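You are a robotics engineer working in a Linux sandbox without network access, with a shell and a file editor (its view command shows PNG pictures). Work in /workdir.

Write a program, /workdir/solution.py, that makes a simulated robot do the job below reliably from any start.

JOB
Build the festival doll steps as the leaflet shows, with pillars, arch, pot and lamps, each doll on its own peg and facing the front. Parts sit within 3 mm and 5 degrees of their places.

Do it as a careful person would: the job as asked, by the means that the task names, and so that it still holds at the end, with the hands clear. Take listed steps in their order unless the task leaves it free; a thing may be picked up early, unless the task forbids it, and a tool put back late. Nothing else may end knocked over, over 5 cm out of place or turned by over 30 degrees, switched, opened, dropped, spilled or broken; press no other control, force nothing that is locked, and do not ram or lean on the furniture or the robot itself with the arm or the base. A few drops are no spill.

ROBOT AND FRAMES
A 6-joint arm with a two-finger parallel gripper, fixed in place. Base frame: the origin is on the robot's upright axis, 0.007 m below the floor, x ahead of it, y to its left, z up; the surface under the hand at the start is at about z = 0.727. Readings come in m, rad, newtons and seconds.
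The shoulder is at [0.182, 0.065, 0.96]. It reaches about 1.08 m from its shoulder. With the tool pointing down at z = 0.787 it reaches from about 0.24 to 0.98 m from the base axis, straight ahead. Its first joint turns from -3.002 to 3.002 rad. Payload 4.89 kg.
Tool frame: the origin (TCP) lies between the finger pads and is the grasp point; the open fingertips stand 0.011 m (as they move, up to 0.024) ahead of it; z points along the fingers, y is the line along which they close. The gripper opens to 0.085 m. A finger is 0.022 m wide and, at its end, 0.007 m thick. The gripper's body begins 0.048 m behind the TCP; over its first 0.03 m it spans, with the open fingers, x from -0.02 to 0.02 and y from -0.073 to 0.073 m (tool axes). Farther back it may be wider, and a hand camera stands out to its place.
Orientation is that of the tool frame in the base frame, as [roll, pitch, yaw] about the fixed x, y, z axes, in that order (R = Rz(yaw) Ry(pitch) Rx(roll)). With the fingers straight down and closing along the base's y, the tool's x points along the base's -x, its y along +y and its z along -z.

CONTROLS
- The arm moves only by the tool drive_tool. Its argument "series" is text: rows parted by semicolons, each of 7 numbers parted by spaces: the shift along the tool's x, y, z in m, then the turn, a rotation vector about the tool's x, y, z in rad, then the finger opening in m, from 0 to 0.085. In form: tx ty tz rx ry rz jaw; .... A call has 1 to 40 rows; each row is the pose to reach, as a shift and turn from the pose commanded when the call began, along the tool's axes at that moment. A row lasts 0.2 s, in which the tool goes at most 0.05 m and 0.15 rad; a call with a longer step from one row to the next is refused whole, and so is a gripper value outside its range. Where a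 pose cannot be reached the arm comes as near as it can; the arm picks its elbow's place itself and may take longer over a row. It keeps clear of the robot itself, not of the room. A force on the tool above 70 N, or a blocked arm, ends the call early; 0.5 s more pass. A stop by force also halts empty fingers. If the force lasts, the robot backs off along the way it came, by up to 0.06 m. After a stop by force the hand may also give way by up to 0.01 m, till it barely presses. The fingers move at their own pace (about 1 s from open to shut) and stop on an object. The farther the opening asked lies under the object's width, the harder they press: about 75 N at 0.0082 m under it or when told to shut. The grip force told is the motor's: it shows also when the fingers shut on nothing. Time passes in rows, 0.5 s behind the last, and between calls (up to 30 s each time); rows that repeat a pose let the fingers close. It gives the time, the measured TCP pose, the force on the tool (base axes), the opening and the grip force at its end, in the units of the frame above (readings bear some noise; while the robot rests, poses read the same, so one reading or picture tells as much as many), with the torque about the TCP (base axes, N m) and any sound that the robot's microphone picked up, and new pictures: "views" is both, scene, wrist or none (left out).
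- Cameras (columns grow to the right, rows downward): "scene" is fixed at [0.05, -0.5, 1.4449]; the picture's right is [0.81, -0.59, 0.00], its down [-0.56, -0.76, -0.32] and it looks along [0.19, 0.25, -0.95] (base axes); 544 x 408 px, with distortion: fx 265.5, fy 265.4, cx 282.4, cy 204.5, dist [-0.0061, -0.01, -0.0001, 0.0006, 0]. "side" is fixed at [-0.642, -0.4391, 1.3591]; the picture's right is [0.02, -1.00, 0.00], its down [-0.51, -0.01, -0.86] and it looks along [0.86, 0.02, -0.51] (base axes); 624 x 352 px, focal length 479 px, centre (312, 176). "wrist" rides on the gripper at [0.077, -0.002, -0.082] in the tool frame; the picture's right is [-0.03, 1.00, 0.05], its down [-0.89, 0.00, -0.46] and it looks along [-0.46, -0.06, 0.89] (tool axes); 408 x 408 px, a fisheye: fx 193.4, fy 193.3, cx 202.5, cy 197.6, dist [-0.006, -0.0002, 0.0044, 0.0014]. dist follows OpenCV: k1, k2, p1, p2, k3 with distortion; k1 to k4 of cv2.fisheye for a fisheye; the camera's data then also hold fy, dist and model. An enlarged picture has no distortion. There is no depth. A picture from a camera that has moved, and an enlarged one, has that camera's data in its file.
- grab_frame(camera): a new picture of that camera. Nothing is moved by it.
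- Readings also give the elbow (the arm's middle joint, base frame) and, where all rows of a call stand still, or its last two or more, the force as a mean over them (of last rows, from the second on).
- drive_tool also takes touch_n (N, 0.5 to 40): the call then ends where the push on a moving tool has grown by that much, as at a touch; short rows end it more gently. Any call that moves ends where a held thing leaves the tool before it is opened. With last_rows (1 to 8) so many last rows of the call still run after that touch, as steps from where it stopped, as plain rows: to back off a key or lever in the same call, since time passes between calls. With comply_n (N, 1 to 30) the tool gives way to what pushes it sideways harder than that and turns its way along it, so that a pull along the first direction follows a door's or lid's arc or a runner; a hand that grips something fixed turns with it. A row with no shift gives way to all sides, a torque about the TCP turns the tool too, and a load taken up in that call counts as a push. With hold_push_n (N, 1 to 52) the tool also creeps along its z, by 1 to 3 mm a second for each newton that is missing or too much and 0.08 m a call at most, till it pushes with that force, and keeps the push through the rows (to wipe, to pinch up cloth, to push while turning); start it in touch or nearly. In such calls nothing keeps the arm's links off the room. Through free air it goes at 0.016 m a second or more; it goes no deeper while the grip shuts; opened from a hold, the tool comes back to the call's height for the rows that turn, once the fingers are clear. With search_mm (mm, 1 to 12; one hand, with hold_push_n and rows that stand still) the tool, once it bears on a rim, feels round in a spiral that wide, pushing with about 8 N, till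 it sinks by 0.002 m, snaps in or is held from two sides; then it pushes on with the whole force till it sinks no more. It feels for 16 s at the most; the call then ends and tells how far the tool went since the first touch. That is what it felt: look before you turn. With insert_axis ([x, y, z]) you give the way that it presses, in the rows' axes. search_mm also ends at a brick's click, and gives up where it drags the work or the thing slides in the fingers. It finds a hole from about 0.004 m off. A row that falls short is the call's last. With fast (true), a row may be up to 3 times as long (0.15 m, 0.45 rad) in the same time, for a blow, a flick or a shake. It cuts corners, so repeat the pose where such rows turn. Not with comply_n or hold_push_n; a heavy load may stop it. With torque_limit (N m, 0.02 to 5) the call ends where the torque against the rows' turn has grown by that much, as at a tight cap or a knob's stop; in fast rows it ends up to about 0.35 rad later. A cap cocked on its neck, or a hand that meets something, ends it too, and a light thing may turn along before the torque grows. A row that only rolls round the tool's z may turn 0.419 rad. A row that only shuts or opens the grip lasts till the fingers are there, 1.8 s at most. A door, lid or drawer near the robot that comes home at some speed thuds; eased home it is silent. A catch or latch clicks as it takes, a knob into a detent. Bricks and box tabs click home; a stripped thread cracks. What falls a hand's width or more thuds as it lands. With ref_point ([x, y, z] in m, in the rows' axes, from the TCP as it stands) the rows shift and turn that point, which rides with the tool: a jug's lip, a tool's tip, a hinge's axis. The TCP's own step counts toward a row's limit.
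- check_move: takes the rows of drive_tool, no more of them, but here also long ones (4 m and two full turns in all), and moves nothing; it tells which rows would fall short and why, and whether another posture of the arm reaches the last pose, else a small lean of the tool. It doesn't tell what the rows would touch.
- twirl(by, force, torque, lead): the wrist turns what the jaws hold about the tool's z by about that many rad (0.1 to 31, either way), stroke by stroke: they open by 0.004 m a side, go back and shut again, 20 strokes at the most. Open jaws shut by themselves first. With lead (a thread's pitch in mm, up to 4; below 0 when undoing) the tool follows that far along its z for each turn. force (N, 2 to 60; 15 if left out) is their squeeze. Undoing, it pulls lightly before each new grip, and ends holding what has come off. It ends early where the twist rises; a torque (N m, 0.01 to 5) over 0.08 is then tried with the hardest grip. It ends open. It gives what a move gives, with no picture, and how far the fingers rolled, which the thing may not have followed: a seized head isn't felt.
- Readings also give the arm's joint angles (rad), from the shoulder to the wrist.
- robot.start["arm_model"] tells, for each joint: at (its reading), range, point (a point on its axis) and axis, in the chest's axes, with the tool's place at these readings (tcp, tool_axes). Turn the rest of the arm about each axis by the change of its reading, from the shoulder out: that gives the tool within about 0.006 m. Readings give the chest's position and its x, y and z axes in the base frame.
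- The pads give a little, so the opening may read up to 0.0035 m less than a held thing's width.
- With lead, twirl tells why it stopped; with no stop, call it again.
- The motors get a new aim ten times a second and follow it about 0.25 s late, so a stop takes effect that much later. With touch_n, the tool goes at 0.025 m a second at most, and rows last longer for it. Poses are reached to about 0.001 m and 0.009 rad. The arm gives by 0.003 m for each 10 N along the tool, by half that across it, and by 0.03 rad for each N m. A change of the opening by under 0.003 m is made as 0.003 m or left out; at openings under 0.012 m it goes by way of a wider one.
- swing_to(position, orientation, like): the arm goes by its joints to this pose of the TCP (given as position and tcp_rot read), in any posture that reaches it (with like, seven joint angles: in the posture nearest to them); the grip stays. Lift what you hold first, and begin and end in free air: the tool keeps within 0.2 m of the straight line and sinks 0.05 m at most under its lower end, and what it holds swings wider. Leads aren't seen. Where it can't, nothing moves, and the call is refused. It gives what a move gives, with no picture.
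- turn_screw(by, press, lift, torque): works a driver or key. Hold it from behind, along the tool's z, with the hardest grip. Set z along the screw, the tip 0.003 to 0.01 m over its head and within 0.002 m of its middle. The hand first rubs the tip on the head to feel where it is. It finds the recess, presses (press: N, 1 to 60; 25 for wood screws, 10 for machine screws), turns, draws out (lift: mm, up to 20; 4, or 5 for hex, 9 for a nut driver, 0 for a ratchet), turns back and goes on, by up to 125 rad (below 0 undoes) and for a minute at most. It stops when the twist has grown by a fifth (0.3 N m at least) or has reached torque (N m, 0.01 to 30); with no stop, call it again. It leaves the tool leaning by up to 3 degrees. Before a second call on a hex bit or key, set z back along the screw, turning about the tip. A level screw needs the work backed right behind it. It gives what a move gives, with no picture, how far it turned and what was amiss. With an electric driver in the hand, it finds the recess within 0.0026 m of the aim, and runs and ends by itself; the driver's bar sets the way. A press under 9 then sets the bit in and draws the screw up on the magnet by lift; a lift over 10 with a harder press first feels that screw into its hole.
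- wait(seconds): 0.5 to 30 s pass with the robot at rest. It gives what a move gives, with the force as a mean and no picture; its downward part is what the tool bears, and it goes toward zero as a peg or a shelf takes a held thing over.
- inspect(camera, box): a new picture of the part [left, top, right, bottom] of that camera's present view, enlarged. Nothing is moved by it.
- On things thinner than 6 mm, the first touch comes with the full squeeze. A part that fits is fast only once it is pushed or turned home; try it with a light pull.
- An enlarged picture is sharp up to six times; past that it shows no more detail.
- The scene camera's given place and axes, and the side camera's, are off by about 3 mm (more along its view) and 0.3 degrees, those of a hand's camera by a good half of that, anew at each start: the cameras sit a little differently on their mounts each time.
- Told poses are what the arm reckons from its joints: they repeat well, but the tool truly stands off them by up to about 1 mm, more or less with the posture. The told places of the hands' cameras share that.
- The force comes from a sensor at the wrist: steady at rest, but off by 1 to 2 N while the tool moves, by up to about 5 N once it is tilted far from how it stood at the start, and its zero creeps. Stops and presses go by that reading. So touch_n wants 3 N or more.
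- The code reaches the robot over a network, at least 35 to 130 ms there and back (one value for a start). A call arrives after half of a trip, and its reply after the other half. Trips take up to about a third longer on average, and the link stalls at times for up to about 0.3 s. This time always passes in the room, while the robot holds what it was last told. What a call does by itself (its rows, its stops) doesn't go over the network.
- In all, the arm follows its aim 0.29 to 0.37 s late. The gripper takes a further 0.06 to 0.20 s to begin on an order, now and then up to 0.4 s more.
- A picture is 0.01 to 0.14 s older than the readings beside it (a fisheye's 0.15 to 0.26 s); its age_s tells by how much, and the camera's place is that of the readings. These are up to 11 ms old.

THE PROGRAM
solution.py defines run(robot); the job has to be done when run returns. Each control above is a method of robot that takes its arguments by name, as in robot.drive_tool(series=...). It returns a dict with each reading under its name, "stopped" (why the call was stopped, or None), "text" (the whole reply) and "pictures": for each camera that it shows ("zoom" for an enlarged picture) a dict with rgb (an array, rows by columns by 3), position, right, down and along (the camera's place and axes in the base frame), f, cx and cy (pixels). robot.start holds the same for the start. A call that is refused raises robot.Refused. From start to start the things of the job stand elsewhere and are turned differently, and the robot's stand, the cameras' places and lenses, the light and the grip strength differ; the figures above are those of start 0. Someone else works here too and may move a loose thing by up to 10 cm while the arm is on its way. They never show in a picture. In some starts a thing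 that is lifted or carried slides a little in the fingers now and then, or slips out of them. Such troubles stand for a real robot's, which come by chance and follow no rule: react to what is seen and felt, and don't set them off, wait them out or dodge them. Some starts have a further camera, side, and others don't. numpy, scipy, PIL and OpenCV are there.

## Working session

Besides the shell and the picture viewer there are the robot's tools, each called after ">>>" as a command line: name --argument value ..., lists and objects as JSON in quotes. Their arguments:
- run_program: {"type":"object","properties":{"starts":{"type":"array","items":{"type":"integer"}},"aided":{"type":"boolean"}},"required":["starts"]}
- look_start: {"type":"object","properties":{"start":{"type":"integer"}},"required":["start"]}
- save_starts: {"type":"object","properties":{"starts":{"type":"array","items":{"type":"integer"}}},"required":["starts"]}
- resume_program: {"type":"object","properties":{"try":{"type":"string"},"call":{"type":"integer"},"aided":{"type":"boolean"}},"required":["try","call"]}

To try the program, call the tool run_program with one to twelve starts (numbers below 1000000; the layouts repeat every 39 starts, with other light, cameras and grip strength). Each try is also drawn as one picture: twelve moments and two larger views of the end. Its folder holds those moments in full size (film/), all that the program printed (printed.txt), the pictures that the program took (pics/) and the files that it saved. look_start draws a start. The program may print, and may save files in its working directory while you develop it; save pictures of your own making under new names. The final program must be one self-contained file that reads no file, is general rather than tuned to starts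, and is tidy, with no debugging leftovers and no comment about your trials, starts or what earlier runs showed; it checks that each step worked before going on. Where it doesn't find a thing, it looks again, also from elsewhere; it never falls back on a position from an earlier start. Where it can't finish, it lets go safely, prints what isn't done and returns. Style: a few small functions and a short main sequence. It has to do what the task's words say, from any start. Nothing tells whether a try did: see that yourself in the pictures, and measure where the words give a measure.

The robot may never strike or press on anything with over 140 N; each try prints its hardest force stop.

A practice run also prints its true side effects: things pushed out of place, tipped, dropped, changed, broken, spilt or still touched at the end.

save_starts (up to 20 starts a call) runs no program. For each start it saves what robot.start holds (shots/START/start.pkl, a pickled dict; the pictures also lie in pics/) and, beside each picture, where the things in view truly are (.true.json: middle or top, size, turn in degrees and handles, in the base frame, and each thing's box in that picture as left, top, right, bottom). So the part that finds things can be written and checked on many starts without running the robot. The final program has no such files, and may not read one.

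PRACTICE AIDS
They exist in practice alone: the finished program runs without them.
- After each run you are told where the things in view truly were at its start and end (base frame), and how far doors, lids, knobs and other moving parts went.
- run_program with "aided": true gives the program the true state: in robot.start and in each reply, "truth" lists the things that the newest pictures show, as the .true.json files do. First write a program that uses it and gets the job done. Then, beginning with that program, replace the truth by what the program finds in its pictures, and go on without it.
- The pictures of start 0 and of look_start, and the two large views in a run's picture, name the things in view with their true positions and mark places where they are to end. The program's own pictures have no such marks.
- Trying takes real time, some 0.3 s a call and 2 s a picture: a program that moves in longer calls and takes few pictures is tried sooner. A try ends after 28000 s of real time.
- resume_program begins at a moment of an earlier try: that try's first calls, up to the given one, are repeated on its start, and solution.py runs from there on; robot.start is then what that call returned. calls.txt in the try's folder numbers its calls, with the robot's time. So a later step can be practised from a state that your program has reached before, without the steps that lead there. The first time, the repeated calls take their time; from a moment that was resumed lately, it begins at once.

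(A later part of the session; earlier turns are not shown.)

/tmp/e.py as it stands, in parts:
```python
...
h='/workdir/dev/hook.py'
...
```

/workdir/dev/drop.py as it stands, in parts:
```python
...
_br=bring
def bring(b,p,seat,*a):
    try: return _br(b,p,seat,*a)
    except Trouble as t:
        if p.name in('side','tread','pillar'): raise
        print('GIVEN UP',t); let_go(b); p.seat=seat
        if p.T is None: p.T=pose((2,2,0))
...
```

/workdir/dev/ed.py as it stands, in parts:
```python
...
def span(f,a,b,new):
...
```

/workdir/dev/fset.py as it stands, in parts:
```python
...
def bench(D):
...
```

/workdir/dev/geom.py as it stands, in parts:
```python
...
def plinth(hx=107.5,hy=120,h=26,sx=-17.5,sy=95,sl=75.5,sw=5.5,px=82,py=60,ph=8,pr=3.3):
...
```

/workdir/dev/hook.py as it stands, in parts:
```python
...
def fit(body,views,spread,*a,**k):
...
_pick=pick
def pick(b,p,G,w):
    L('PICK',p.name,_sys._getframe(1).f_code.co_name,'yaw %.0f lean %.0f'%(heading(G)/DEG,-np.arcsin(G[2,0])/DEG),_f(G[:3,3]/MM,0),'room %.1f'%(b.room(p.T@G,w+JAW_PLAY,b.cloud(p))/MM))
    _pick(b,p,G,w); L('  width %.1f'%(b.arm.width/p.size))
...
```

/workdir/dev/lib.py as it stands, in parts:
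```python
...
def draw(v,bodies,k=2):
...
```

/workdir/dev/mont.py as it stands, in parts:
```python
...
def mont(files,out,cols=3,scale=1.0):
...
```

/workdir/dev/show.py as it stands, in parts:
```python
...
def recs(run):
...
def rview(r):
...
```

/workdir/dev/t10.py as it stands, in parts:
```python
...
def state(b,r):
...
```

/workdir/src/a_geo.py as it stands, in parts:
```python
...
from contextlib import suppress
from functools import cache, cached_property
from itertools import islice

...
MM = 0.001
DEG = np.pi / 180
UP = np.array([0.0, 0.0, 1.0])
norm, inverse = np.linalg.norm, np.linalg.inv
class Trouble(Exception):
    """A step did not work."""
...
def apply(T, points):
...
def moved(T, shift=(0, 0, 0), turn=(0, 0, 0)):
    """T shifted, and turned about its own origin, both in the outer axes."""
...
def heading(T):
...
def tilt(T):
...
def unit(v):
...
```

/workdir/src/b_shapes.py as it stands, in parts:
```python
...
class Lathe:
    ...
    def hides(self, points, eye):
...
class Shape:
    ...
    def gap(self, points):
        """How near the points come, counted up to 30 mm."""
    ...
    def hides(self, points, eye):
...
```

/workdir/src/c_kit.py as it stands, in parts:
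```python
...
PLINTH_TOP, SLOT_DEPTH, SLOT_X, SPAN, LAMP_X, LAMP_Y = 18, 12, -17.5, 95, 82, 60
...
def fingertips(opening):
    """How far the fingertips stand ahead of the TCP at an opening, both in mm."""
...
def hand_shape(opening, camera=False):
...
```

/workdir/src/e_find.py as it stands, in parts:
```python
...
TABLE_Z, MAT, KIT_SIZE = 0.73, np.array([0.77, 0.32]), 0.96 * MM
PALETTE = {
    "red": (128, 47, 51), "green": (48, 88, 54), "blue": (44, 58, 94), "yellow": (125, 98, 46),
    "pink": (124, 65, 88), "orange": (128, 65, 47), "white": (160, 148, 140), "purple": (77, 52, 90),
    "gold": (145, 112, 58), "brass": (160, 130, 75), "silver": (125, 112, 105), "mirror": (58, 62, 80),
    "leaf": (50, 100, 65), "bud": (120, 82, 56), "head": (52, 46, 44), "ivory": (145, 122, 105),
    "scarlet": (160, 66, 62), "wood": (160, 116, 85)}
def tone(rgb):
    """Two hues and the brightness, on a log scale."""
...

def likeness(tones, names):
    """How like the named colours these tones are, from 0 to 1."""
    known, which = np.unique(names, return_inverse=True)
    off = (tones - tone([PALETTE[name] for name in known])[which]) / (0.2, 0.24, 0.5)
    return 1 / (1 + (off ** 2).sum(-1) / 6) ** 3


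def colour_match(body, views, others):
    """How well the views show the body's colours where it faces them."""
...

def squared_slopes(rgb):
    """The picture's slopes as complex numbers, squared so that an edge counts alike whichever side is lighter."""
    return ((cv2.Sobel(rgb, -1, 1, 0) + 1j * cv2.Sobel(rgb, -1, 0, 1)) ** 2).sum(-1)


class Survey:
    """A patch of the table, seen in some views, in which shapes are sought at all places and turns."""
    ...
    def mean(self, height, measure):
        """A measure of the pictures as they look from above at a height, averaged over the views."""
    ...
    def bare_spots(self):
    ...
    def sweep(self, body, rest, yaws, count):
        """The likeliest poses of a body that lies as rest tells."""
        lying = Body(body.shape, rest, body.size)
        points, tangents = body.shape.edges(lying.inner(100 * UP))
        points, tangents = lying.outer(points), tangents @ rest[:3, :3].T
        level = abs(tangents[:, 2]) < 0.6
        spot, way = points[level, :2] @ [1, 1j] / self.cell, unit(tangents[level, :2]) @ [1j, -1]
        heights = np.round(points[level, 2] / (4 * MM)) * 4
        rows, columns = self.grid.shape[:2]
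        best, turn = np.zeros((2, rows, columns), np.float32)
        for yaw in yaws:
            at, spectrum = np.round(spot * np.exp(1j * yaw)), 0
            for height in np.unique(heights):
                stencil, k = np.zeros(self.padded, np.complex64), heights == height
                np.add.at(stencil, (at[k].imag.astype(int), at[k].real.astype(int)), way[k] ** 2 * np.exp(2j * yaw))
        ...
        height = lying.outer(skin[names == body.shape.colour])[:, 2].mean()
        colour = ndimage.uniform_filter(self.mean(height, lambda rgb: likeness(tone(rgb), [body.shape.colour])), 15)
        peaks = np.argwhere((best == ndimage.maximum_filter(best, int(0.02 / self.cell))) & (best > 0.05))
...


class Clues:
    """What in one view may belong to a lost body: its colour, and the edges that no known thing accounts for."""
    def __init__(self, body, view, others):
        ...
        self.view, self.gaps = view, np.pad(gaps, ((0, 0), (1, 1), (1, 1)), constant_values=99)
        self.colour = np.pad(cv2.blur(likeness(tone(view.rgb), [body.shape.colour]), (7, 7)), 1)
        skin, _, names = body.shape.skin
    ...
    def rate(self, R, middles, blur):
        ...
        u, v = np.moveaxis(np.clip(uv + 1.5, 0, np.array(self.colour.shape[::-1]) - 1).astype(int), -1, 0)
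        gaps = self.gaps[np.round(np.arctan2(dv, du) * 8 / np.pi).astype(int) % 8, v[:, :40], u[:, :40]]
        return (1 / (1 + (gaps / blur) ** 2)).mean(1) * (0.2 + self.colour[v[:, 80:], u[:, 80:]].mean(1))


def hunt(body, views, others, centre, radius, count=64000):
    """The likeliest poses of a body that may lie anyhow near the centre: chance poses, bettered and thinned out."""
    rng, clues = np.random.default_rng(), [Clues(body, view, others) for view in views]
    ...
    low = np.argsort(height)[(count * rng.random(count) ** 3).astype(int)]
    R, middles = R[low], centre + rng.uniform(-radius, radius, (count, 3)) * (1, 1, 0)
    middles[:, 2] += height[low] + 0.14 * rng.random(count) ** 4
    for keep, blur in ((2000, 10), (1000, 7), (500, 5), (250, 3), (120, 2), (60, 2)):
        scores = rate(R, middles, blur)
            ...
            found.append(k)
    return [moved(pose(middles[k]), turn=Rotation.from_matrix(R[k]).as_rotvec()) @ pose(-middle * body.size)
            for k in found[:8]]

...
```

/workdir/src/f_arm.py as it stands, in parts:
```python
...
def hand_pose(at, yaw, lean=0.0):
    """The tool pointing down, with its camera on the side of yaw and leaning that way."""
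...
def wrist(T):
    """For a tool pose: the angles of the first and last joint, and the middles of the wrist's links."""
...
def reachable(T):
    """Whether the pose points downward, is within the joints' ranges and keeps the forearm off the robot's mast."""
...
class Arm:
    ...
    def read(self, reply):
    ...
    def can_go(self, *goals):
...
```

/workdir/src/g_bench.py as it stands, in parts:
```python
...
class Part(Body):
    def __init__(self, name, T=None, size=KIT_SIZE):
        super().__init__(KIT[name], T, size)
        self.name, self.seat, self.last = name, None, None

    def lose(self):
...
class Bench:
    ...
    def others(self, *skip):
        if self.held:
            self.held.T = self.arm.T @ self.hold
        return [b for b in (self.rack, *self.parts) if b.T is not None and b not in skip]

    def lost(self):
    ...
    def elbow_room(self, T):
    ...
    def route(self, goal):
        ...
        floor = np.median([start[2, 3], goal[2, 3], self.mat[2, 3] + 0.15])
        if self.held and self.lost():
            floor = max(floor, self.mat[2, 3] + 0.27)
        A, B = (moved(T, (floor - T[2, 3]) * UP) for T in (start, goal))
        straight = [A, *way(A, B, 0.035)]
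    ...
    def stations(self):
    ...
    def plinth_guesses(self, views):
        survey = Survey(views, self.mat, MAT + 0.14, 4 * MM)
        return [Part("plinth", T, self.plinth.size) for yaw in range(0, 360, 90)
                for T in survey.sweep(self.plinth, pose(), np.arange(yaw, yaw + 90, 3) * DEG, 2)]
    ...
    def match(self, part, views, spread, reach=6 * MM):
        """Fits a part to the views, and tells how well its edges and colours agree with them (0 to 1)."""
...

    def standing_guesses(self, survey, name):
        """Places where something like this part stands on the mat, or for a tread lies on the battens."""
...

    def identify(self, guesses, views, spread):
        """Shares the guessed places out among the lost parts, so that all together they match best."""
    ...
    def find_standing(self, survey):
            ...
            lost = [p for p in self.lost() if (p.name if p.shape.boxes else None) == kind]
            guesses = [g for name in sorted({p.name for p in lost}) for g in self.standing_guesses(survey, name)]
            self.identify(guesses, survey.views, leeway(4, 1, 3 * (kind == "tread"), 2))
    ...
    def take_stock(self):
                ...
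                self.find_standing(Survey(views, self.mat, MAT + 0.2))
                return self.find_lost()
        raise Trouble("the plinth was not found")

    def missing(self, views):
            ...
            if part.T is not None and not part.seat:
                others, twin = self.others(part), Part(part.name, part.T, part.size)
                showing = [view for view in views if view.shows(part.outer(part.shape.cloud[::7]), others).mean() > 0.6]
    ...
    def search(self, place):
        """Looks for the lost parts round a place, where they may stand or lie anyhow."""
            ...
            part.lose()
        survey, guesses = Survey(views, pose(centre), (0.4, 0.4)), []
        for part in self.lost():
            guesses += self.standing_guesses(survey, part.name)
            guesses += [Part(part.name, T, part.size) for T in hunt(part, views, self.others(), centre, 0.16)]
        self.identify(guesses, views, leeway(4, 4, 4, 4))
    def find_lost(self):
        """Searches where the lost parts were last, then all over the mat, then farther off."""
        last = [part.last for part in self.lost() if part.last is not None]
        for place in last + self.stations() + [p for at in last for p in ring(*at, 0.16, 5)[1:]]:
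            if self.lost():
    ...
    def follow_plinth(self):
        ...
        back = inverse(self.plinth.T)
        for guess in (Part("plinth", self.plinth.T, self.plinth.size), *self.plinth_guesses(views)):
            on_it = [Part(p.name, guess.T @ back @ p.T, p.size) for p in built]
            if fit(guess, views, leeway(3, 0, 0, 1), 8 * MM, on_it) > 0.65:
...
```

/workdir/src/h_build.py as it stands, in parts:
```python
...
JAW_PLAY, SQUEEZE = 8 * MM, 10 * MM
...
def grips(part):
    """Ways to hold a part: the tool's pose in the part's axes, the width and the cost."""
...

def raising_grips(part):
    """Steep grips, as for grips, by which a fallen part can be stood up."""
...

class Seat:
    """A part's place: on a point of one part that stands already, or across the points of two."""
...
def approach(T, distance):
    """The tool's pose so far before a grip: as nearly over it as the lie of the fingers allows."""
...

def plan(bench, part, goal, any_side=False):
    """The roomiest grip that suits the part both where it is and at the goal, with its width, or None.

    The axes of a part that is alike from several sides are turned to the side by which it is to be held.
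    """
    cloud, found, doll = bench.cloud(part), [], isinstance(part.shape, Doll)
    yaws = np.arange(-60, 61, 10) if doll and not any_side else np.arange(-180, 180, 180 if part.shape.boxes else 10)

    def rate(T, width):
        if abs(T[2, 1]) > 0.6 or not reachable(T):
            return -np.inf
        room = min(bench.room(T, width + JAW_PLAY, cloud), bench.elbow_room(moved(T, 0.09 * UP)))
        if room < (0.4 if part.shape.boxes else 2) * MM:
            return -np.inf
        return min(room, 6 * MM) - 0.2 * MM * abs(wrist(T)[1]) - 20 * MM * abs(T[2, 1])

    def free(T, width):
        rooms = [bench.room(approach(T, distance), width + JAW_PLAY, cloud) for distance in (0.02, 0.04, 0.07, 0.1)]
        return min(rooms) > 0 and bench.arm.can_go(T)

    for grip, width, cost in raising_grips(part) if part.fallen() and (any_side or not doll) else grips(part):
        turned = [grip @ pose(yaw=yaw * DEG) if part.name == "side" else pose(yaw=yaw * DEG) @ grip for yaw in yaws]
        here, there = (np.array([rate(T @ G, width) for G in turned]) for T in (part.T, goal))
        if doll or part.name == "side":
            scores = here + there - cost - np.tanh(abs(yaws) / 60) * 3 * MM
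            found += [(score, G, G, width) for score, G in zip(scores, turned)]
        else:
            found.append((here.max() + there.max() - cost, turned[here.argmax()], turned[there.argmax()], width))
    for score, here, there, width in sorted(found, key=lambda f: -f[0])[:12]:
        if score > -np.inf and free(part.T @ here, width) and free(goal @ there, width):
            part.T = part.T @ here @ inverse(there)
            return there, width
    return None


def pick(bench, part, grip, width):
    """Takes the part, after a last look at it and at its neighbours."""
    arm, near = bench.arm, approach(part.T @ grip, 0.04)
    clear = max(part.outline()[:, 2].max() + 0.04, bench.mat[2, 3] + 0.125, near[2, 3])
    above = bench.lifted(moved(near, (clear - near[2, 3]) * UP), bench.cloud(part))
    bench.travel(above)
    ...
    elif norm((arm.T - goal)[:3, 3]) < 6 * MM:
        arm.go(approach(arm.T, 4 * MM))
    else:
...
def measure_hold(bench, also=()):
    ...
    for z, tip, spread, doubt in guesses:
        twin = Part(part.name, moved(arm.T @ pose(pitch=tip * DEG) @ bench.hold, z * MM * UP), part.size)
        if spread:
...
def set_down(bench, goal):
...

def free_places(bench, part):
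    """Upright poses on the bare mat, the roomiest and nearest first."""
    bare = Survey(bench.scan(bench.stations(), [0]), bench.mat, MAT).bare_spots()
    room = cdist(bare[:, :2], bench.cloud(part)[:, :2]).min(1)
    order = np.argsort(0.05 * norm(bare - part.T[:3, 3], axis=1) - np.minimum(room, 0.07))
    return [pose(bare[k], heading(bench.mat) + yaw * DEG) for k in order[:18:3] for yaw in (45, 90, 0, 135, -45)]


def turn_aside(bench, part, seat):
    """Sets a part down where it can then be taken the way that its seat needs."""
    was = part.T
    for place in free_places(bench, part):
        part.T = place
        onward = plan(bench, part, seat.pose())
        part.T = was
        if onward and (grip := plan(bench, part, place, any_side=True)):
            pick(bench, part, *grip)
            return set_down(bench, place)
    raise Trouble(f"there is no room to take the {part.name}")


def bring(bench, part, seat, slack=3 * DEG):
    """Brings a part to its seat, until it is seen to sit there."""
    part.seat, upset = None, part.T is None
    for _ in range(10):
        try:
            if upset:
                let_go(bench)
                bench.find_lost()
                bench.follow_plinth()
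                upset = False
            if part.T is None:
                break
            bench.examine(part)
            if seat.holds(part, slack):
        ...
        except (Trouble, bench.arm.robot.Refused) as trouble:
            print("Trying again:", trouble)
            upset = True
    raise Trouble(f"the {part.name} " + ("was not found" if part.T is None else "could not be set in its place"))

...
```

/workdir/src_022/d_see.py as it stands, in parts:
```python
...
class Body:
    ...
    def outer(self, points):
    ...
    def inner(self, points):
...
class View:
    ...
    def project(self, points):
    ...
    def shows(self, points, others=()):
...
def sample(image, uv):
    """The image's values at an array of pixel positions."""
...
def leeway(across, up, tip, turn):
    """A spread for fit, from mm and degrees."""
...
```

View /workdir/v/a.png

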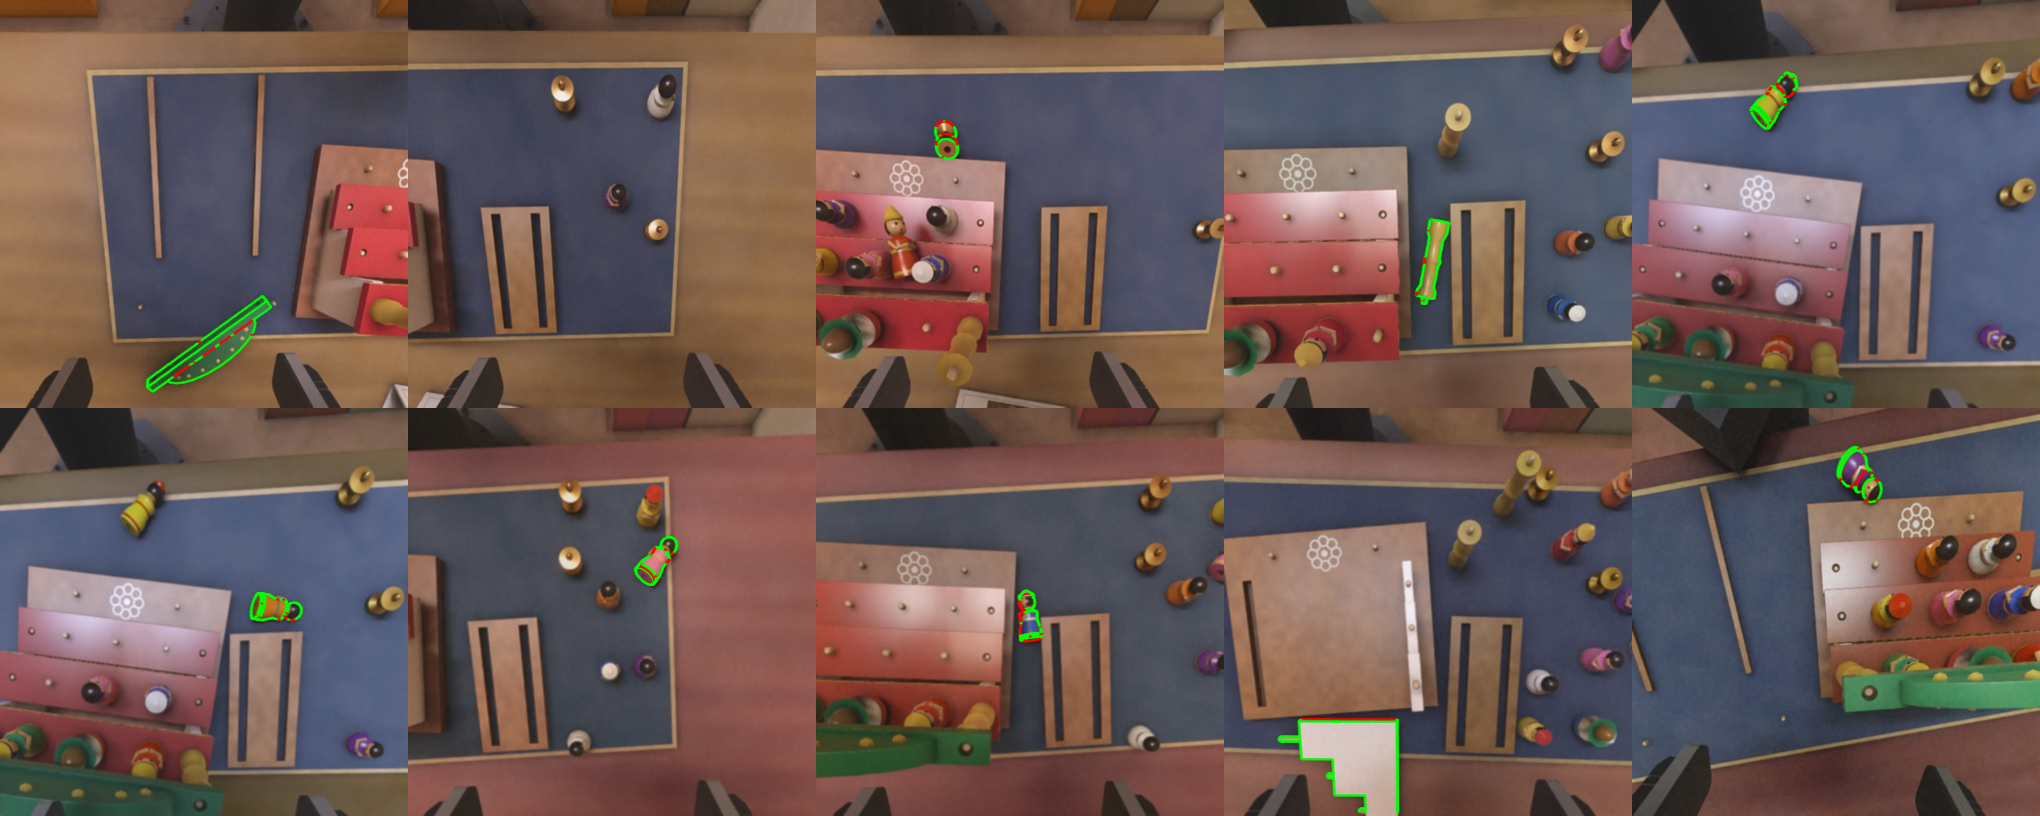

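```bash
cd /workdir && cat > /tmp/e6.py <<'E'
from dev.ed import *
G,H,A='g_bench','h_build','f_arm'
span(H,'def raising_grips(','class Seat:','''def odd_grips(part):
    """Ways, as for grips, to take a fallen side or turned part from any direction."""
    height, endwise = part.shape.box[1, 2], 90 * DEG
    if part.name == "side":
        spots = [(pose((-50, 0, z), 90 * DEG), 50) for z in (104, 112)] + [(pose((67, 0, 21), roll=endwise), 42)]
    elif part.name == "pillar":
        spots = [(pose(z * UP), width) for z, width in ((79, 22), (46, 20), (9, 22), (63, 17), (30, 17))]
    else:
        z, width = {"lamp": (28, 23), "pot": (20, 31)}.get(part.name, (26, 24.5))
        spots = [(pose(z * UP), width), (pose(height / 2 * UP, roll=endwise), height)]
    for k, (spot, width) in enumerate(spots):
        spot[:3, 3], width = spot[:3, 3] * part.size, width * part.size
        hand = hand_shape(round((width + JAW_PLAY) / MM), True)
        for lean in np.outer((-1, 1), (40, 55, 75, 95, 120, 145)).flat:
            for past in (0, -3, -6) if part.shape.boxes else (8, 4, 1):
                grip = spot @ hand_pose((0, 0, 0), 0, lean * DEG) @ pose((past - fingertips(width / MM)) * MM * UP)
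                if hand.gap(apply(inverse(grip), part.shape.cloud * part.size) / MM) > 1:
                    yield grip, width, (2 * k - past) * MM


''')
span(H,'def plan(','def pick(','''def plan(bench, part, goal, any_side=False):
    """The roomiest grip that suits the part both where it is and at the goal, with its width, or None.

    The axes of a part that is alike from several sides are turned to the side by which it is to be held.
    """
    cloud, found, doll = bench.cloud(part), [], isinstance(part.shape, Doll)
    odd = part.fallen() and part.name not in ("tread", "arch") and (any_side or not doll)
    yaws = np.arange(-60, 61, 10) if doll and not any_side else np.arange(-180, 180, 180 if part.shape.boxes else 10)

    def rate(T, width):
        if abs(T[2, 1]) > 0.6 or T[2, 2] > -0.5 or not reachable(T):
            return -np.inf
        room = min(bench.room(T, width + JAW_PLAY, cloud), bench.elbow_room(moved(T, 0.09 * UP)))
        if room < (0.4 if part.shape.boxes or odd else 2) * MM:
            return -np.inf
        return min(room, 6 * MM) - 0.2 * MM * abs(wrist(T)[1]) - 20 * MM * abs(T[2, 1])

    def free(T, width):
        rooms = [bench.room(approach(T, distance), width + JAW_PLAY, cloud) for distance in (0.02, 0.04, 0.07, 0.1)]
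        return min(rooms) > 0 and bench.arm.can_go(T)

    for grip, width, cost in odd_grips(part) if odd else grips(part):
        turned = [grip @ pose(yaw=yaw * DEG) if part.name == "side" else pose(yaw=yaw * DEG) @ grip for yaw in yaws]
        here = np.array([rate(part.T @ G, width) for G in turned])
        if here.max() == -np.inf:
            continue
        there = np.array([rate(goal @ G, width) for G in turned])
        if part.name == "side" or (doll and not odd):
            scores = here + there - cost - np.tanh(abs(yaws) / 60) * 3 * MM
            found += [(score, G, G, width) for score, G in zip(scores, turned)]
        else:
            found.append((here.max() + there.max() - cost, turned[here.argmax()], turned[there.argmax()], width))
    for score, here, there, width in sorted(found, key=lambda f: -f[0])[:24]:
        if score > -np.inf and free(part.T @ here, width) and free(goal @ there, width):
            part.T = part.T @ here @ inverse(there)
            return there, width
    return None


''')
sub(H,"approach(arm.T, 4 * MM)","approach(arm.T, 3 * MM)")
span(H,'def free_places(','def bring(','''def free_places(bench, part):
    """Poses for the part on the bare mat, the roomiest and nearest first: upright, then for a fallen part lying."""
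    bare, cloud = Survey(bench.scan(bench.stations(), [0]), bench.mat, MAT - (0, 0.06)).bare_spots(), bench.cloud(part)
    worth = np.minimum(cdist(bare[:, :2], cloud[:, :2]).min(1), 0.09) - 0.05 * norm(bare - part.T[:3, 3], axis=1)
    spots = []
    for spot in bare[np.argsort(-worth)]:
        if all(norm(spot - other) > 0.05 for other in spots):
            spots.append(spot)
    _, half, height = part.shape.box[1] * part.size
    lying = [pose(half * UP, roll=roll * DEG) @ pose(-height / 2 * UP) for roll in (-90, 90) if part.fallen()]
    for rests in ([pose()], lying):
        for spot, yaw, rest in product(spots[:4], (45, 90, 0, 135, -45, -90), rests):
            place = pose(spot, heading(bench.mat) + yaw * DEG) @ rest
            if part.shape.gap(apply(inverse(place), cloud) / part.size) > 8:
                yield place


def turn_aside(bench, part, seat):
    """Sets a part down where it can then be taken the way that its seat needs, or at least be stood up."""
    was, fallen = part.T, part.fallen()
    for place in free_places(bench, part):
        part.T = place
        if part.fallen():
            onward = plan(bench, part, pose(place[:3, 3]), any_side=True) or plan(bench, part, seat.pose())
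        else:
            onward = fallen or plan(bench, part, seat.pose())
        part.T = was
        if onward and (grip := plan(bench, part, place, any_side=True)):
            pick(bench, part, *grip)
            return set_down(bench, place)
    raise Trouble(f"there is no room to take the {part.name}")


''')
sub('a_geo',"import islice","import islice, product")
sub(G,'''        if self.held and self.lost():
            floor = max(floor, self.mat[2, 3] + 0.27)
''','''        if self.held:
            floor = self.mat[2, 3] + 0.27 if self.lost() else min(start[2, 3], goal[2, 3])
''')
sub('e_find','def hunt(body, views, others, centre, radius, count=64000):\n    """The likeliest poses of a body that may lie anyhow near the centre:','def hunt(body, views, others, ground, count=64000):\n    """The likeliest poses of a body that may lie anyhow on these points:')
sub('e_find','''    R, middles = R[low], centre + rng.uniform(-radius, radius, (count, 3)) * (1, 1, 0)
    middles[:, 2] += height[low] + 0.14 * rng.random(count) ** 4
''','''    R, middles = R[low], rng.choice(ground, count) + height[low, None] * UP
''')
sub(G,'''        survey, guesses = Survey(views, pose(centre), (0.4, 0.4)), []
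''','''        survey, guesses = Survey(views, pose(centre), (0.4, 0.4)), []
        ground = np.vstack([*survey.grid[::2, ::2], self.cloud()])
        ground = ground[norm(ground - centre, axis=1) < 0.2]
''')
sub(G,"self.others(), centre, 0.16)","self.others(), ground)")
sub(G,'''        for place in last + self.stations() + [''','''        stations = sorted(self.stations(), key=lambda place: sum(norm(place - at) for at in last))
        for place in last + stations + [''')
E
./py /tmp/e6.py; cat > dev/t17.py <<'E'
from dev.t10 import *
import dev.lib as lib
from multiprocessing import Pool
def one(c):
    run,name,r,scan=c; b=mk(int(run.split('start')[1])); state(b,r); p=max((p for p in b.parts if p.name==name),key=lambda p:tilt(p.T))
    b.scan=lambda *a:[rview(x) for x in scan]; o=[]
    class S:
        def pose(s): return b.plinth.T@pose(np.array((SLOT_X,-SPAN,6) if name=='side' else (82,60,18))*p.size)
    def pk(b,p,G,w): o.append('w%.0f tooltilt%.0f room%.1f'%(w/p.size,180-tilt(p.T@G)/DEG,b.room(p.T@G,w+JAW_PLAY,b.cloud(p))/MM))
    def sd(b,T): p.T=T; o.append('-> tilt%.0f'%(tilt(T)/DEG))
    lib.pick=pk; lib.set_down=sd; t=time.time()
    try:
        for k in range(3):
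            if p.fallen(): turn_aside(b,p,S())
    except Trouble as e: o.append('NO')
    print(run,name,*o,'%.0fs'%(time.time()-t),flush=True)
with Pool(2) as P: P.map(one,pickle.load(open('dev/noroom.pkl','rb'))[int(sys.argv[1]):],1)
E
OMP_NUM_THREADS=1 timeout 560 ./py dev/t17.py 2
```

```text
029_start143 lamp w23 tooltilt8 room8.3 -> tilt90 w23 tooltilt35 room2.5 -> tilt0 51s
029_start146 yellow w24 tooltilt41 room0.7 -> tilt0 2s
029_start146 orange w55 tooltilt8 room3.6 -> tilt90 w24 tooltilt35 room1.4 -> tilt0 62s
029_start147 pink w24 tooltilt3 room6.6 -> tilt90 w24 tooltilt35 room0.6 -> tilt0 50s
029_start147 blue w60 tooltilt11 room1.5 -> tilt90 w24 tooltilt35 room2.9 -> tilt0 84s
029_start149 side NO 1s
029_start151 purple w24 tooltilt1 room3.1 -> tilt90 w24 tooltilt35 room1.9 -> tilt0 27s
029_start144 pillar NO 461s
```

```bash
cd /workdir && cat > /tmp/e7.py <<'E'
from dev.ed import *
G,H,A='g_bench','h_build','f_arm'
sub(H,'''    was, fallen = part.T, part.fallen()
    for place in free_places(bench, part):
''','''    was, fallen = part.T, part.fallen()
    for place in free_places(bench, part) if plan(bench, part, was, any_side=True) else ():
''')
sub(H,'''    part.seat, upset = None, part.T is None
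    for _ in range(10):
''','''    part.seat, upset, troubles = None, part.T is None, []
    for _ in range(12):
''')
sub(H,'''            print("Trying again:", trouble)
            upset = True
''','''            if troubles.count(str(trouble)) == 2:
                raise
            print("Trying again:", trouble)
            troubles.append(str(trouble))
            upset = True
''')
E
./py /tmp/e7.py; cat > dev/t18.py <<'E'
# replay searches: run first-view ...
from dev.t10 import *
ims=[]
for a in sys.argv[1:]:
    run,n=a.split(':'); n=int(n); R=recs(run); b=mk(int(run.split('start')[1])); state(b,R[n]); V=[rview(R[k]) for k in range(n,n+5)]
    b.scan=lambda *a:V; lost=b.lost(); t=time.time(); v=V[2]; b.search(v.eye+v.T[:3,2]*(b.mat[2,3]-v.eye[2])/v.T[2,2])
    print(a,'%.0fs'%(time.time()-t),[p.name+('?' if p.T is None else ' %s tilt %.0f m%.2f q%.2f'%(p.T[:3,3].round(3),tilt(p.T)/DEG,b.match(p,V,leeway(1,1,1,1)),fit(p,V,leeway(1,1,1,1),3*MM,b.others(p)))) for p in lost])
    ims+=[draw(v,[p for p in lost if p.T is not None],1) for v in V[1:4]]
mont(ims,'v/a.png',3)
E
./py dev/t18.py 029_start143:134 029_start147:353 029_start147:363
```

```text
029_start143:134 6s ['red?']
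029_start147:353 5s ['lamp?']
029_start147:363 5s ['lamp [ 0.38  -0.27   0.745] tilt 28 m0.13 q0.62']
```

View /workdir/v/a.png

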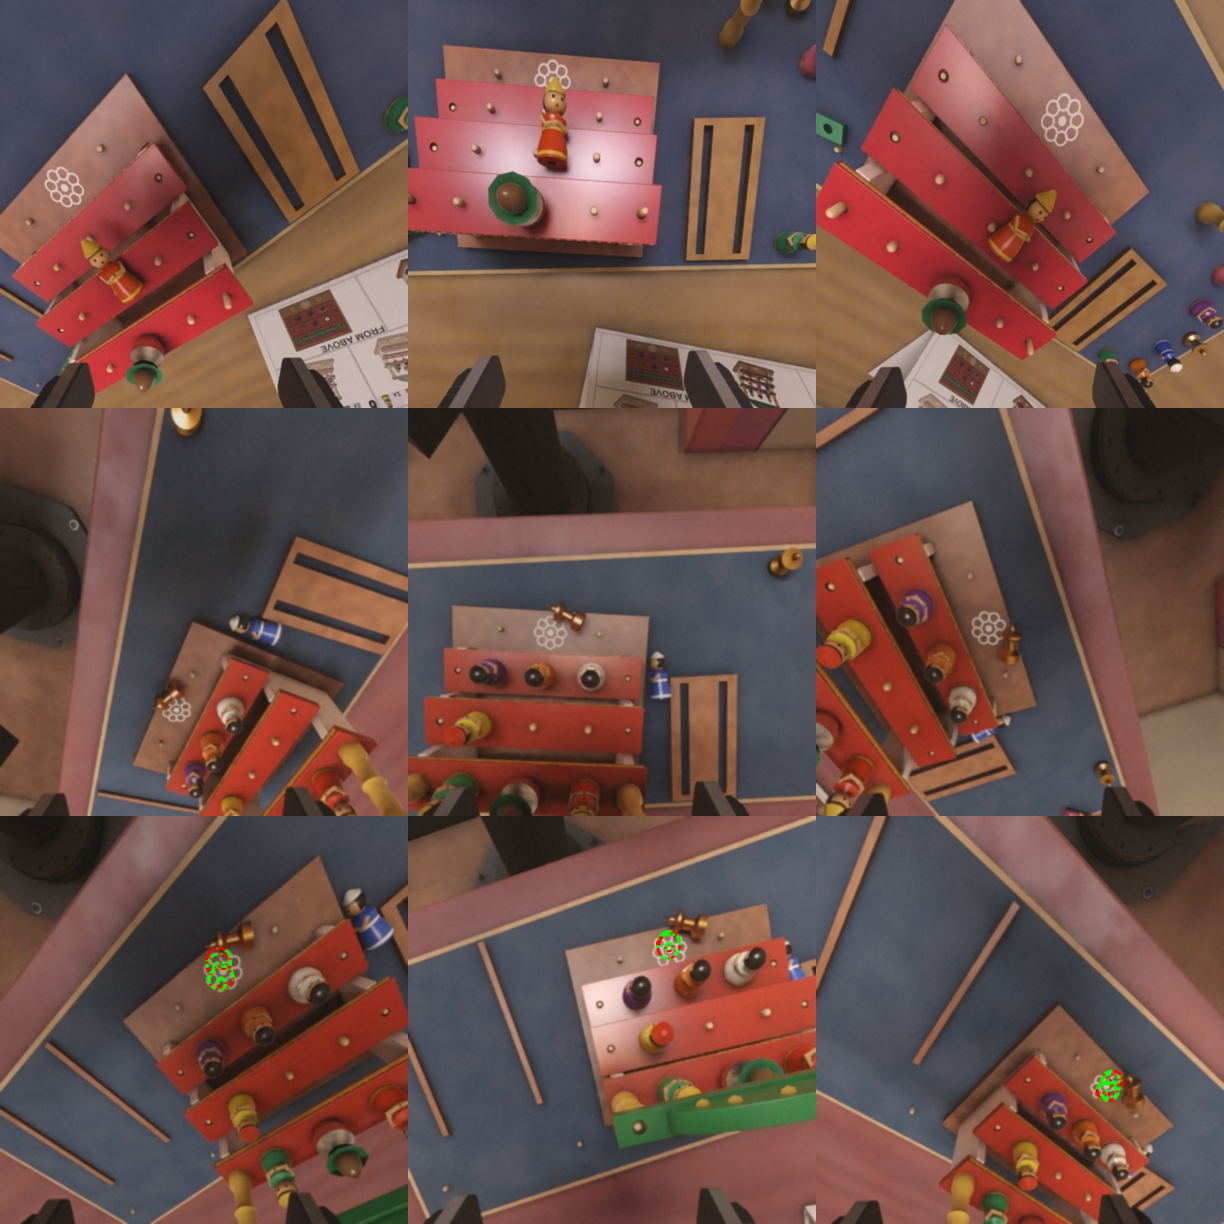

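```bash
cd /workdir && cat > dev/t19.py <<'E'
# dataset of hunts with reference poses
from dev.t10 import *
def tri(V,uv):
    A=0;B=0
    for v,u in zip(V,uv):
        d=unit(v.T[:3,:3]@np.r_[(np.array(u)-v.centre)/v.f,1]); P=np.eye(3)-np.outer(d,d); A=A+P; B=B+P@v.eye
    return np.linalg.solve(A,B)
D=[]
for run,L in {143:[46,134,222,505],144:[80],146:[141,183,272],147:[107,196,319,353,363],149:[39],151:[85,213,328]}.items():
    R=recs(f'029_start{run}')
    for n in L:
        b=mk(run); state(b,R[n]); V=[rview(R[k]) for k in range(n,n+5)]; p=b.lost()[0]; i=b.parts.index(p); T=R[n+5]['parts'][i][1]
        uv={134:[(117,278),(146,135),(202,232)],353:[(170,287),(162,208),(196,240)],363:[(235,121),(281,111),(318,276)]}.get(n)
        if uv:
            c=tri(V[1:4],uv); G=[Part(p.name,T,p.size) for T in hunt(p,V,b.others(),c+np.random.normal(size=(99,3))*.003-.012*UP,4000)]
            G=[g for g in G if 60*DEG<tilt(g.T)<120*DEG]; S=[b.match(g,V,leeway(4,4,4,4)) for g in G]; g=G[np.argmax(S)]; T=g.T
            print(n,p.name,np.round(S,2),'tilt',tilt(T)//DEG,'q %.2f c %.2f'%(fit(g,V,leeway(1,1,1,1),3*MM,b.others()),colour_match(g,V,b.others())),'off',norm(g.outer(g.shape.box.mean(0))-c).round(3))
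        D.append((run,n,[R[k] for k in range(n,n+5)],i,T))
pickle.dump(D,open('dev/hset.pkl','wb'))
E
./py dev/t19.py
```

```text
134 red [0.09 0.05 0.06 0.05 0.04] tilt 96.0 q 0.72 c 0.17 off 0.011Traceback (most recent call last):
  File "/workdir/dev/t19.py", line 16, in <module>
    G=[g for g in G if 60*DEG<tilt(g.T)<120*DEG]; S=[b.match(g,V,leeway(4,4,4,4)) for g in G]; g=G[np.argmax(S)]; T=g.T
                                                                                                   ~~~~~~~~~^^^
    return _wrapfunc(a, 'argmax', axis=axis, out=out, **kwds)
    return _wrapit(obj, method, *args, **kwds)
    result = getattr(arr, method)(*args, **kwds)
ValueError: attempt to get argmax of an empty sequence
```

```bash
cd /workdir && cat > /tmp/e8.py <<'E'
from dev.ed import *
import re
G,H,F='g_bench','h_build','e_find'
span(F,'def likeness(','def squared_slopes(','''def likeness(rgb, wanted):
    """How like the wanted colours these are, from 0 to 1."""
    off = (tone(rgb) - tone(wanted)) / (0.2, 0.24, 0.5)
    return 1 / (1 + (off ** 2).sum(-1) / 6) ** 3


def seen_colours(body, views, others):
    """The colours that the views show on the body where it faces them, and the names of its own colours there."""
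    points, normals, names = body.shape.skin
    colours, named = [np.empty((0, 3))], [names[:0]]
    for view in views:
        eye = body.inner(view.eye)
        seen = (unit(eye - points) * normals).sum(1) > 0.3
        seen[seen] = ~body.shape.hides(points[seen], eye) & view.shows(body.outer(points[seen]), others)
        if seen.any():
            colours.append(sample(view.rgb, view.project(body.outer(points[seen]))))
            named.append(names[seen])
    return np.vstack(colours), np.concatenate(named)


def colour_match(part, views, others):
    colours, names = seen_colours(part, views, others)
    return sum(likeness(colours[names == name], part.palette[name]).sum() for name in set(names)) / (len(names) + 1)


''')
sub(F,"likeness(tone(rgb), [body.shape.colour])","likeness(rgb, body.palette[body.shape.colour])")
sub(F,"likeness(tone(view.rgb), [body.shape.colour])","likeness(view.rgb, body.palette[body.shape.colour])")
sub(G,'''        self.name, self.seat, self.last = name, None, None
''','''        self.name, self.seat, self.last, self.palette = name, None, None, dict(PALETTE)

    def at(self, T):
        """A twin of the part at that pose."""
        twin = copy(self)
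        twin.T = T
        return twin

    def learn_colours(self, views, others):
        colours, names = seen_colours(self, views, others)
        self.palette.update({name: np.median(colours[names == name], 0) for name in set(names)})
''')
sub('a_geo',"from functools","from copy import copy\nfrom functools")
sub(G,'''[Part("plinth", T, self.plinth.size) for yaw''','''[self.plinth.at(T) for yaw''')
span(G,'    def standing_guesses(','    def identify(','''    def standing_guesses(self, survey, part):
        """Places where something like this part stands on the mat, or for a tread lies on the battens."""
        side, tread = part.name == "side", part.name == "tread"
        yaws = np.arange(0, 360 if side else 180, 2) * DEG if part.shape.boxes else [0]
        rests = [pose(8 * part.size * UP, pitch=a * DEG) for a in (0, -5, 5)] if tread else [pose()]
        return [part.at(T) for rest in rests for T in survey.sweep(part, rest, yaws, 30 if side else 12)]

''')
sub(G,"[g for name in sorted({p.name for p in lost}) for g in self.standing_guesses(survey, name)]","[g for part in {p.name: p for p in lost}.values() for g in self.standing_guesses(survey, part)]")
sub(G,"self.standing_guesses(survey, part.name)","self.standing_guesses(survey, part)")
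sub(G,"[Part(part.name, T, part.size) for T in hunt","[part.at(T) for T in hunt")
sub(G,"Part(part.name, part.T, part.size)","part.at(part.T)")
sub(G,'Part("plinth", self.plinth.T, self.plinth.size)',"self.plinth.at(self.plinth.T)")
sub(G,"Part(p.name, guess.T @ back @ p.T, p.size)","p.at(guess.T @ back @ p.T)")
sub(H,"Part(part.name, moved(arm.T @ pose(pitch=tip * DEG) @ bench.hold, z * MM * UP), part.size)","part.at(moved(arm.T @ pose(pitch=tip * DEG) @ bench.hold, z * MM * UP))")
sub(G,'''                return self.find_lost()
''','''                for part in self.others(self.rack):
                    part.learn_colours(views, self.others(part))
                return self.find_lost()
''')
sub(F,'''        gaps = self.gaps[np.round(np.arctan2(dv, du) * 8 / np.pi).astype(int) % 8, v[:, :40], u[:, :40]]
        return (1 / (1 + (gaps / blur) ** 2)).mean(1) * (0.2''','''        way = np.round(np.arctan2(dv, du) * 8 / np.pi).astype(int)
        along, across = (1 / (1 + (self.gaps[(way + k) % 8, v[:, :40], u[:, :40]] / blur) ** 2) for k in (0, 4))
        return (along - ACROSS * across).mean(1) * (0.2''')
span(F,'    for keep, blur in','    return [moved(pose(middles[k])','''    for keep, blur in ((2000, 1), (1200, 0.7), (800, 0.5), (500, 0.3), (300, 0.2)):
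        blur *= 10 if body.shape.boxes else 6
        scores = rate(R, middles, blur)
        for _ in range(20):
            order = np.argsort(-scores)
            kinds = np.hstack([middles / 0.015, R[..., 2] * 1.5, R[..., 0] * bool(body.shape.boxes)]).round()
            best = order[np.sort(np.unique(kinds[order] @ rng.random(9), return_index=True)[1])[:keep]]
            shift, turn = rng.normal(size=(2, len(best), 3)) * rng.random((2, len(best), 1)) * blur * MM
            new = (R[best] @ Rotation.from_rotvec(1.5 * turn / np.hypot((y, x, x), (z, z, y))).as_matrix(),
                   middles[best] + shift)
            R, middles, scores = (np.concatenate([a[best], b]) for a, b in zip((R, middles, scores), (*new, rate(*new, blur))))
    found = []
    for k in np.argsort(-scores):
        near = [j for j in found if norm(middles[k] - middles[j]) < 0.015]
        if len(near) < 4 and all(norm(R[k, :, 2] - R[j, :, 2]) > 0.5 for j in near):
            found.append(k)
''')
sub(F,"found[:8]","found[:24]")
sub(F,"class Clues:","ACROSS = 0.5\n\n\nclass Clues:")
E
./py /tmp/e8.py; python3 - <<'E'
s=open('/workdir/dev/t19.py').read()
s=s.replace("G=[Part(p.name,T,p.size) for T in hunt(p,V,b.others(),c+np.random.normal(size=(99,3))*.003-.012*UP,4000)]","G=[p.at(pose(c,a*DEG,95*DEG)@pose(-p.shape.box.mean(0)*p.size+d*UP)) for a in range(0,360,20) for d in(-.004,.002,.008)]")
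s=s.replace("    for n in L:\n","    n0=next(n for n in R if 'examine' in R[n]['by']); b=mk(run); state(b,R[n0]); V0=[rview(dict(R[k],lens=R[n0]['lens'])) for k in range(3,15)]\n    for p in b.parts: p.learn_colours(V0,b.others(p))\n    for n in L:\n").replace("b=mk(run); state(b,R[n]);","state(b,R[n]);").replace("i,T))","i,T,p.palette))")
open('/workdir/dev/t19.py','w').write(s)
E
./py dev/t19.py | sed 's/\[.*\]//' | grep tilt; cat > dev/t20.py <<'E'
from dev.t10 import *
import dev.lib as lib
from multiprocessing import Pool
def one(d):
    run,n,R,i,T,pal=d; b=mk(run); state(b,R[0]); V=list(map(rview,R)); b.scan=lambda *a:V; b.missing=lambda v:[]; p=b.parts[i]; p.palette=pal; v=V[2]; t=time.time()
    for q in b.lost():
        if q is not p: q.T=pose((2,2,0))
    mid=lambda T:p.at(T).outer(p.shape.box.mean(0)); same=lambda A:norm(mid(A)-mid(T))<.008 and A[:3,2]@T[:3,2]>.9
    rank=[]; h=hunt
    def hh(*a): G=h(*a); rank.extend(k for k,g in enumerate(G) if same(g)); return G
    lib.hunt=hh; b.search(v.eye+v.T[:3,2]*(b.mat[2,3]-v.eye[2])/v.T[2,2])
    return '%d:%s r%s %s'%(n,p.name,rank[:1],'?' if p.T is None else ('%.2f' if same(p.T) else 'WRONG%.2f')%b.match(p,V,leeway(1,1,1,1)))
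for a in sys.argv[1:]:
    exec(a,lib.__dict__); t=time.time()
    with Pool(2) as P: print(a,*P.map(one,pickle.load(open('dev/hset.pkl','rb')),1),'%.0fs'%(time.time()-t),sep='|')
E
OMP_NUM_THREADS=1 ./py dev/t20.py ACROSS=0 ACROSS=0.5
```

```text
 0.02 0.02 0.02 0.03 0.03 0.02 0.04 0.03 0.03 0.03 0.03 0.03 0.03 0.02 0.02] tilt 95.0 q 0.72 c 0.37 off 0.011
 0.05 0.07 0.09 0.03 0.05 0.09 0.03 0.05 0.08 0.03 0.05 0.07 0.05 0.07 0.05] tilt 90.0 q 0.68 c 0.55 off 0.008
 0.03 0.05 0.07 0.03 0.05 0.1  0.04 0.05 0.1  0.03 0.05 0.07 0.05 0.07 0.07] tilt 91.0 q 0.73 c 0.59 off 0.008
ACROSS=0|46:side r[0] 0.23|134:red r[] WRONG0.12|222:arch r[0] 0.18|505:lamp r[] WRONG0.00|80:pillar r[0] 0.50|141:blue r[0] 0.27|183:yellow r[] ?|272:orange r[0] 0.32|107:pink r[0] 0.33|196:blue r[0] 0.27|319:white r[0] 0.53|353:lamp r[1] 0.25|363:lamp r[0] 0.32|39:side r[0] 0.20|85:pillar r[0] 0.46|213:purple r[0] 0.25|328:lamp r[0] 0.33|65s
ACROSS=0.5|46:side r[0] 0.23|134:red r[] WRONG0.13|222:arch r[0] 0.18|505:lamp r[] WRONG0.13|80:pillar r[0] 0.50|141:blue r[0] 0.27|183:yellow r[] ?|272:orange r[1] 0.32|107:pink r[0] 0.33|196:blue r[0] 0.27|319:white r[0] 0.53|353:lamp r[0] 0.25|363:lamp r[0] 0.32|39:side r[0] 0.20|85:pillar r[0] 0.46|213:purple r[0] 0.25|328:lamp r[0] 0.33|68s
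```

```bash
cd /workdir && cat > dev/t21.py <<'E'
from dev.t10 import *
ims=[]
for run,n,R,i,T,pal in pickle.load(open('dev/hset.pkl','rb')):
  if n in(134,505,183):
    b=mk(run); state(b,R[0]); V=list(map(rview,R)); b.scan=lambda *a:V; b.missing=lambda v:[]; p=b.parts[i]; p.palette=pal; v=V[2]
    c=v.eye+v.T[:3,2]*(b.mat[2,3]-v.eye[2])/v.T[2,2]; b.search(c); r=p.at(T); P=p.T; p.T=None
    print(n,'dist',norm(c-T[:3,3]).round(2),[('m%.2f'%b.match(g,V,leeway(1,1,1,1),3*MM),'q%.2f'%fit(g,V,leeway(1,1,1,1),3*MM,b.others()),'c%.2f'%colour_match(g,V,b.others()),tilt(g.T)//DEG) for g in [r]+[p.at(P)]*(P is not None)])
    if n==134:
        c,nm=seen_colours(r,V,b.others()); print({k:(np.median(c[nm==k],0).round(),np.round(pal[k]),likeness(c[nm==k],pal[k]).mean().round(2)) for k in set(nm)})
    if P is not None:
      for g in (r,p.at(P)):
        for v in V[1:4]:
            u=(v.project(r.outer(r.shape.box.mean(0)))*3).astype(int); ims.append(np.pad(draw(v,[g],3),((150,150),(150,150),(0,0)))[u[1]:u[1]+300,u[0]:u[0]+300])
mont(ims,'v/a.png',6)
E
./py dev/t21.py
```

```text
134 dist 0.2 [('m0.19', 'q0.72', 'c0.37', np.float64(95.0)), ('m0.15', 'q0.54', 'c0.50', np.float64(147.0))]
{np.str_('red'): (array([158.,  61.,  31.]), array([82., 39., 27.]), np.float64(0.23)), np.str_('gold'): (array([173., 113.,  48.]), array([145., 108.,  47.]), np.float64(0.62)), np.str_('head'): (array([144.,  93.,  54.]), array([92., 63., 33.]), np.float64(0.52))}
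505 dist 0.24 [('m0.24', 'q0.72', 'c0.46', np.float64(128.0)), ('m0.16', 'q0.67', 'c0.36', np.float64(141.0))]
183 dist 0.25 [('m0.25', 'q0.81', 'c0.38', np.float64(95.0))]
```

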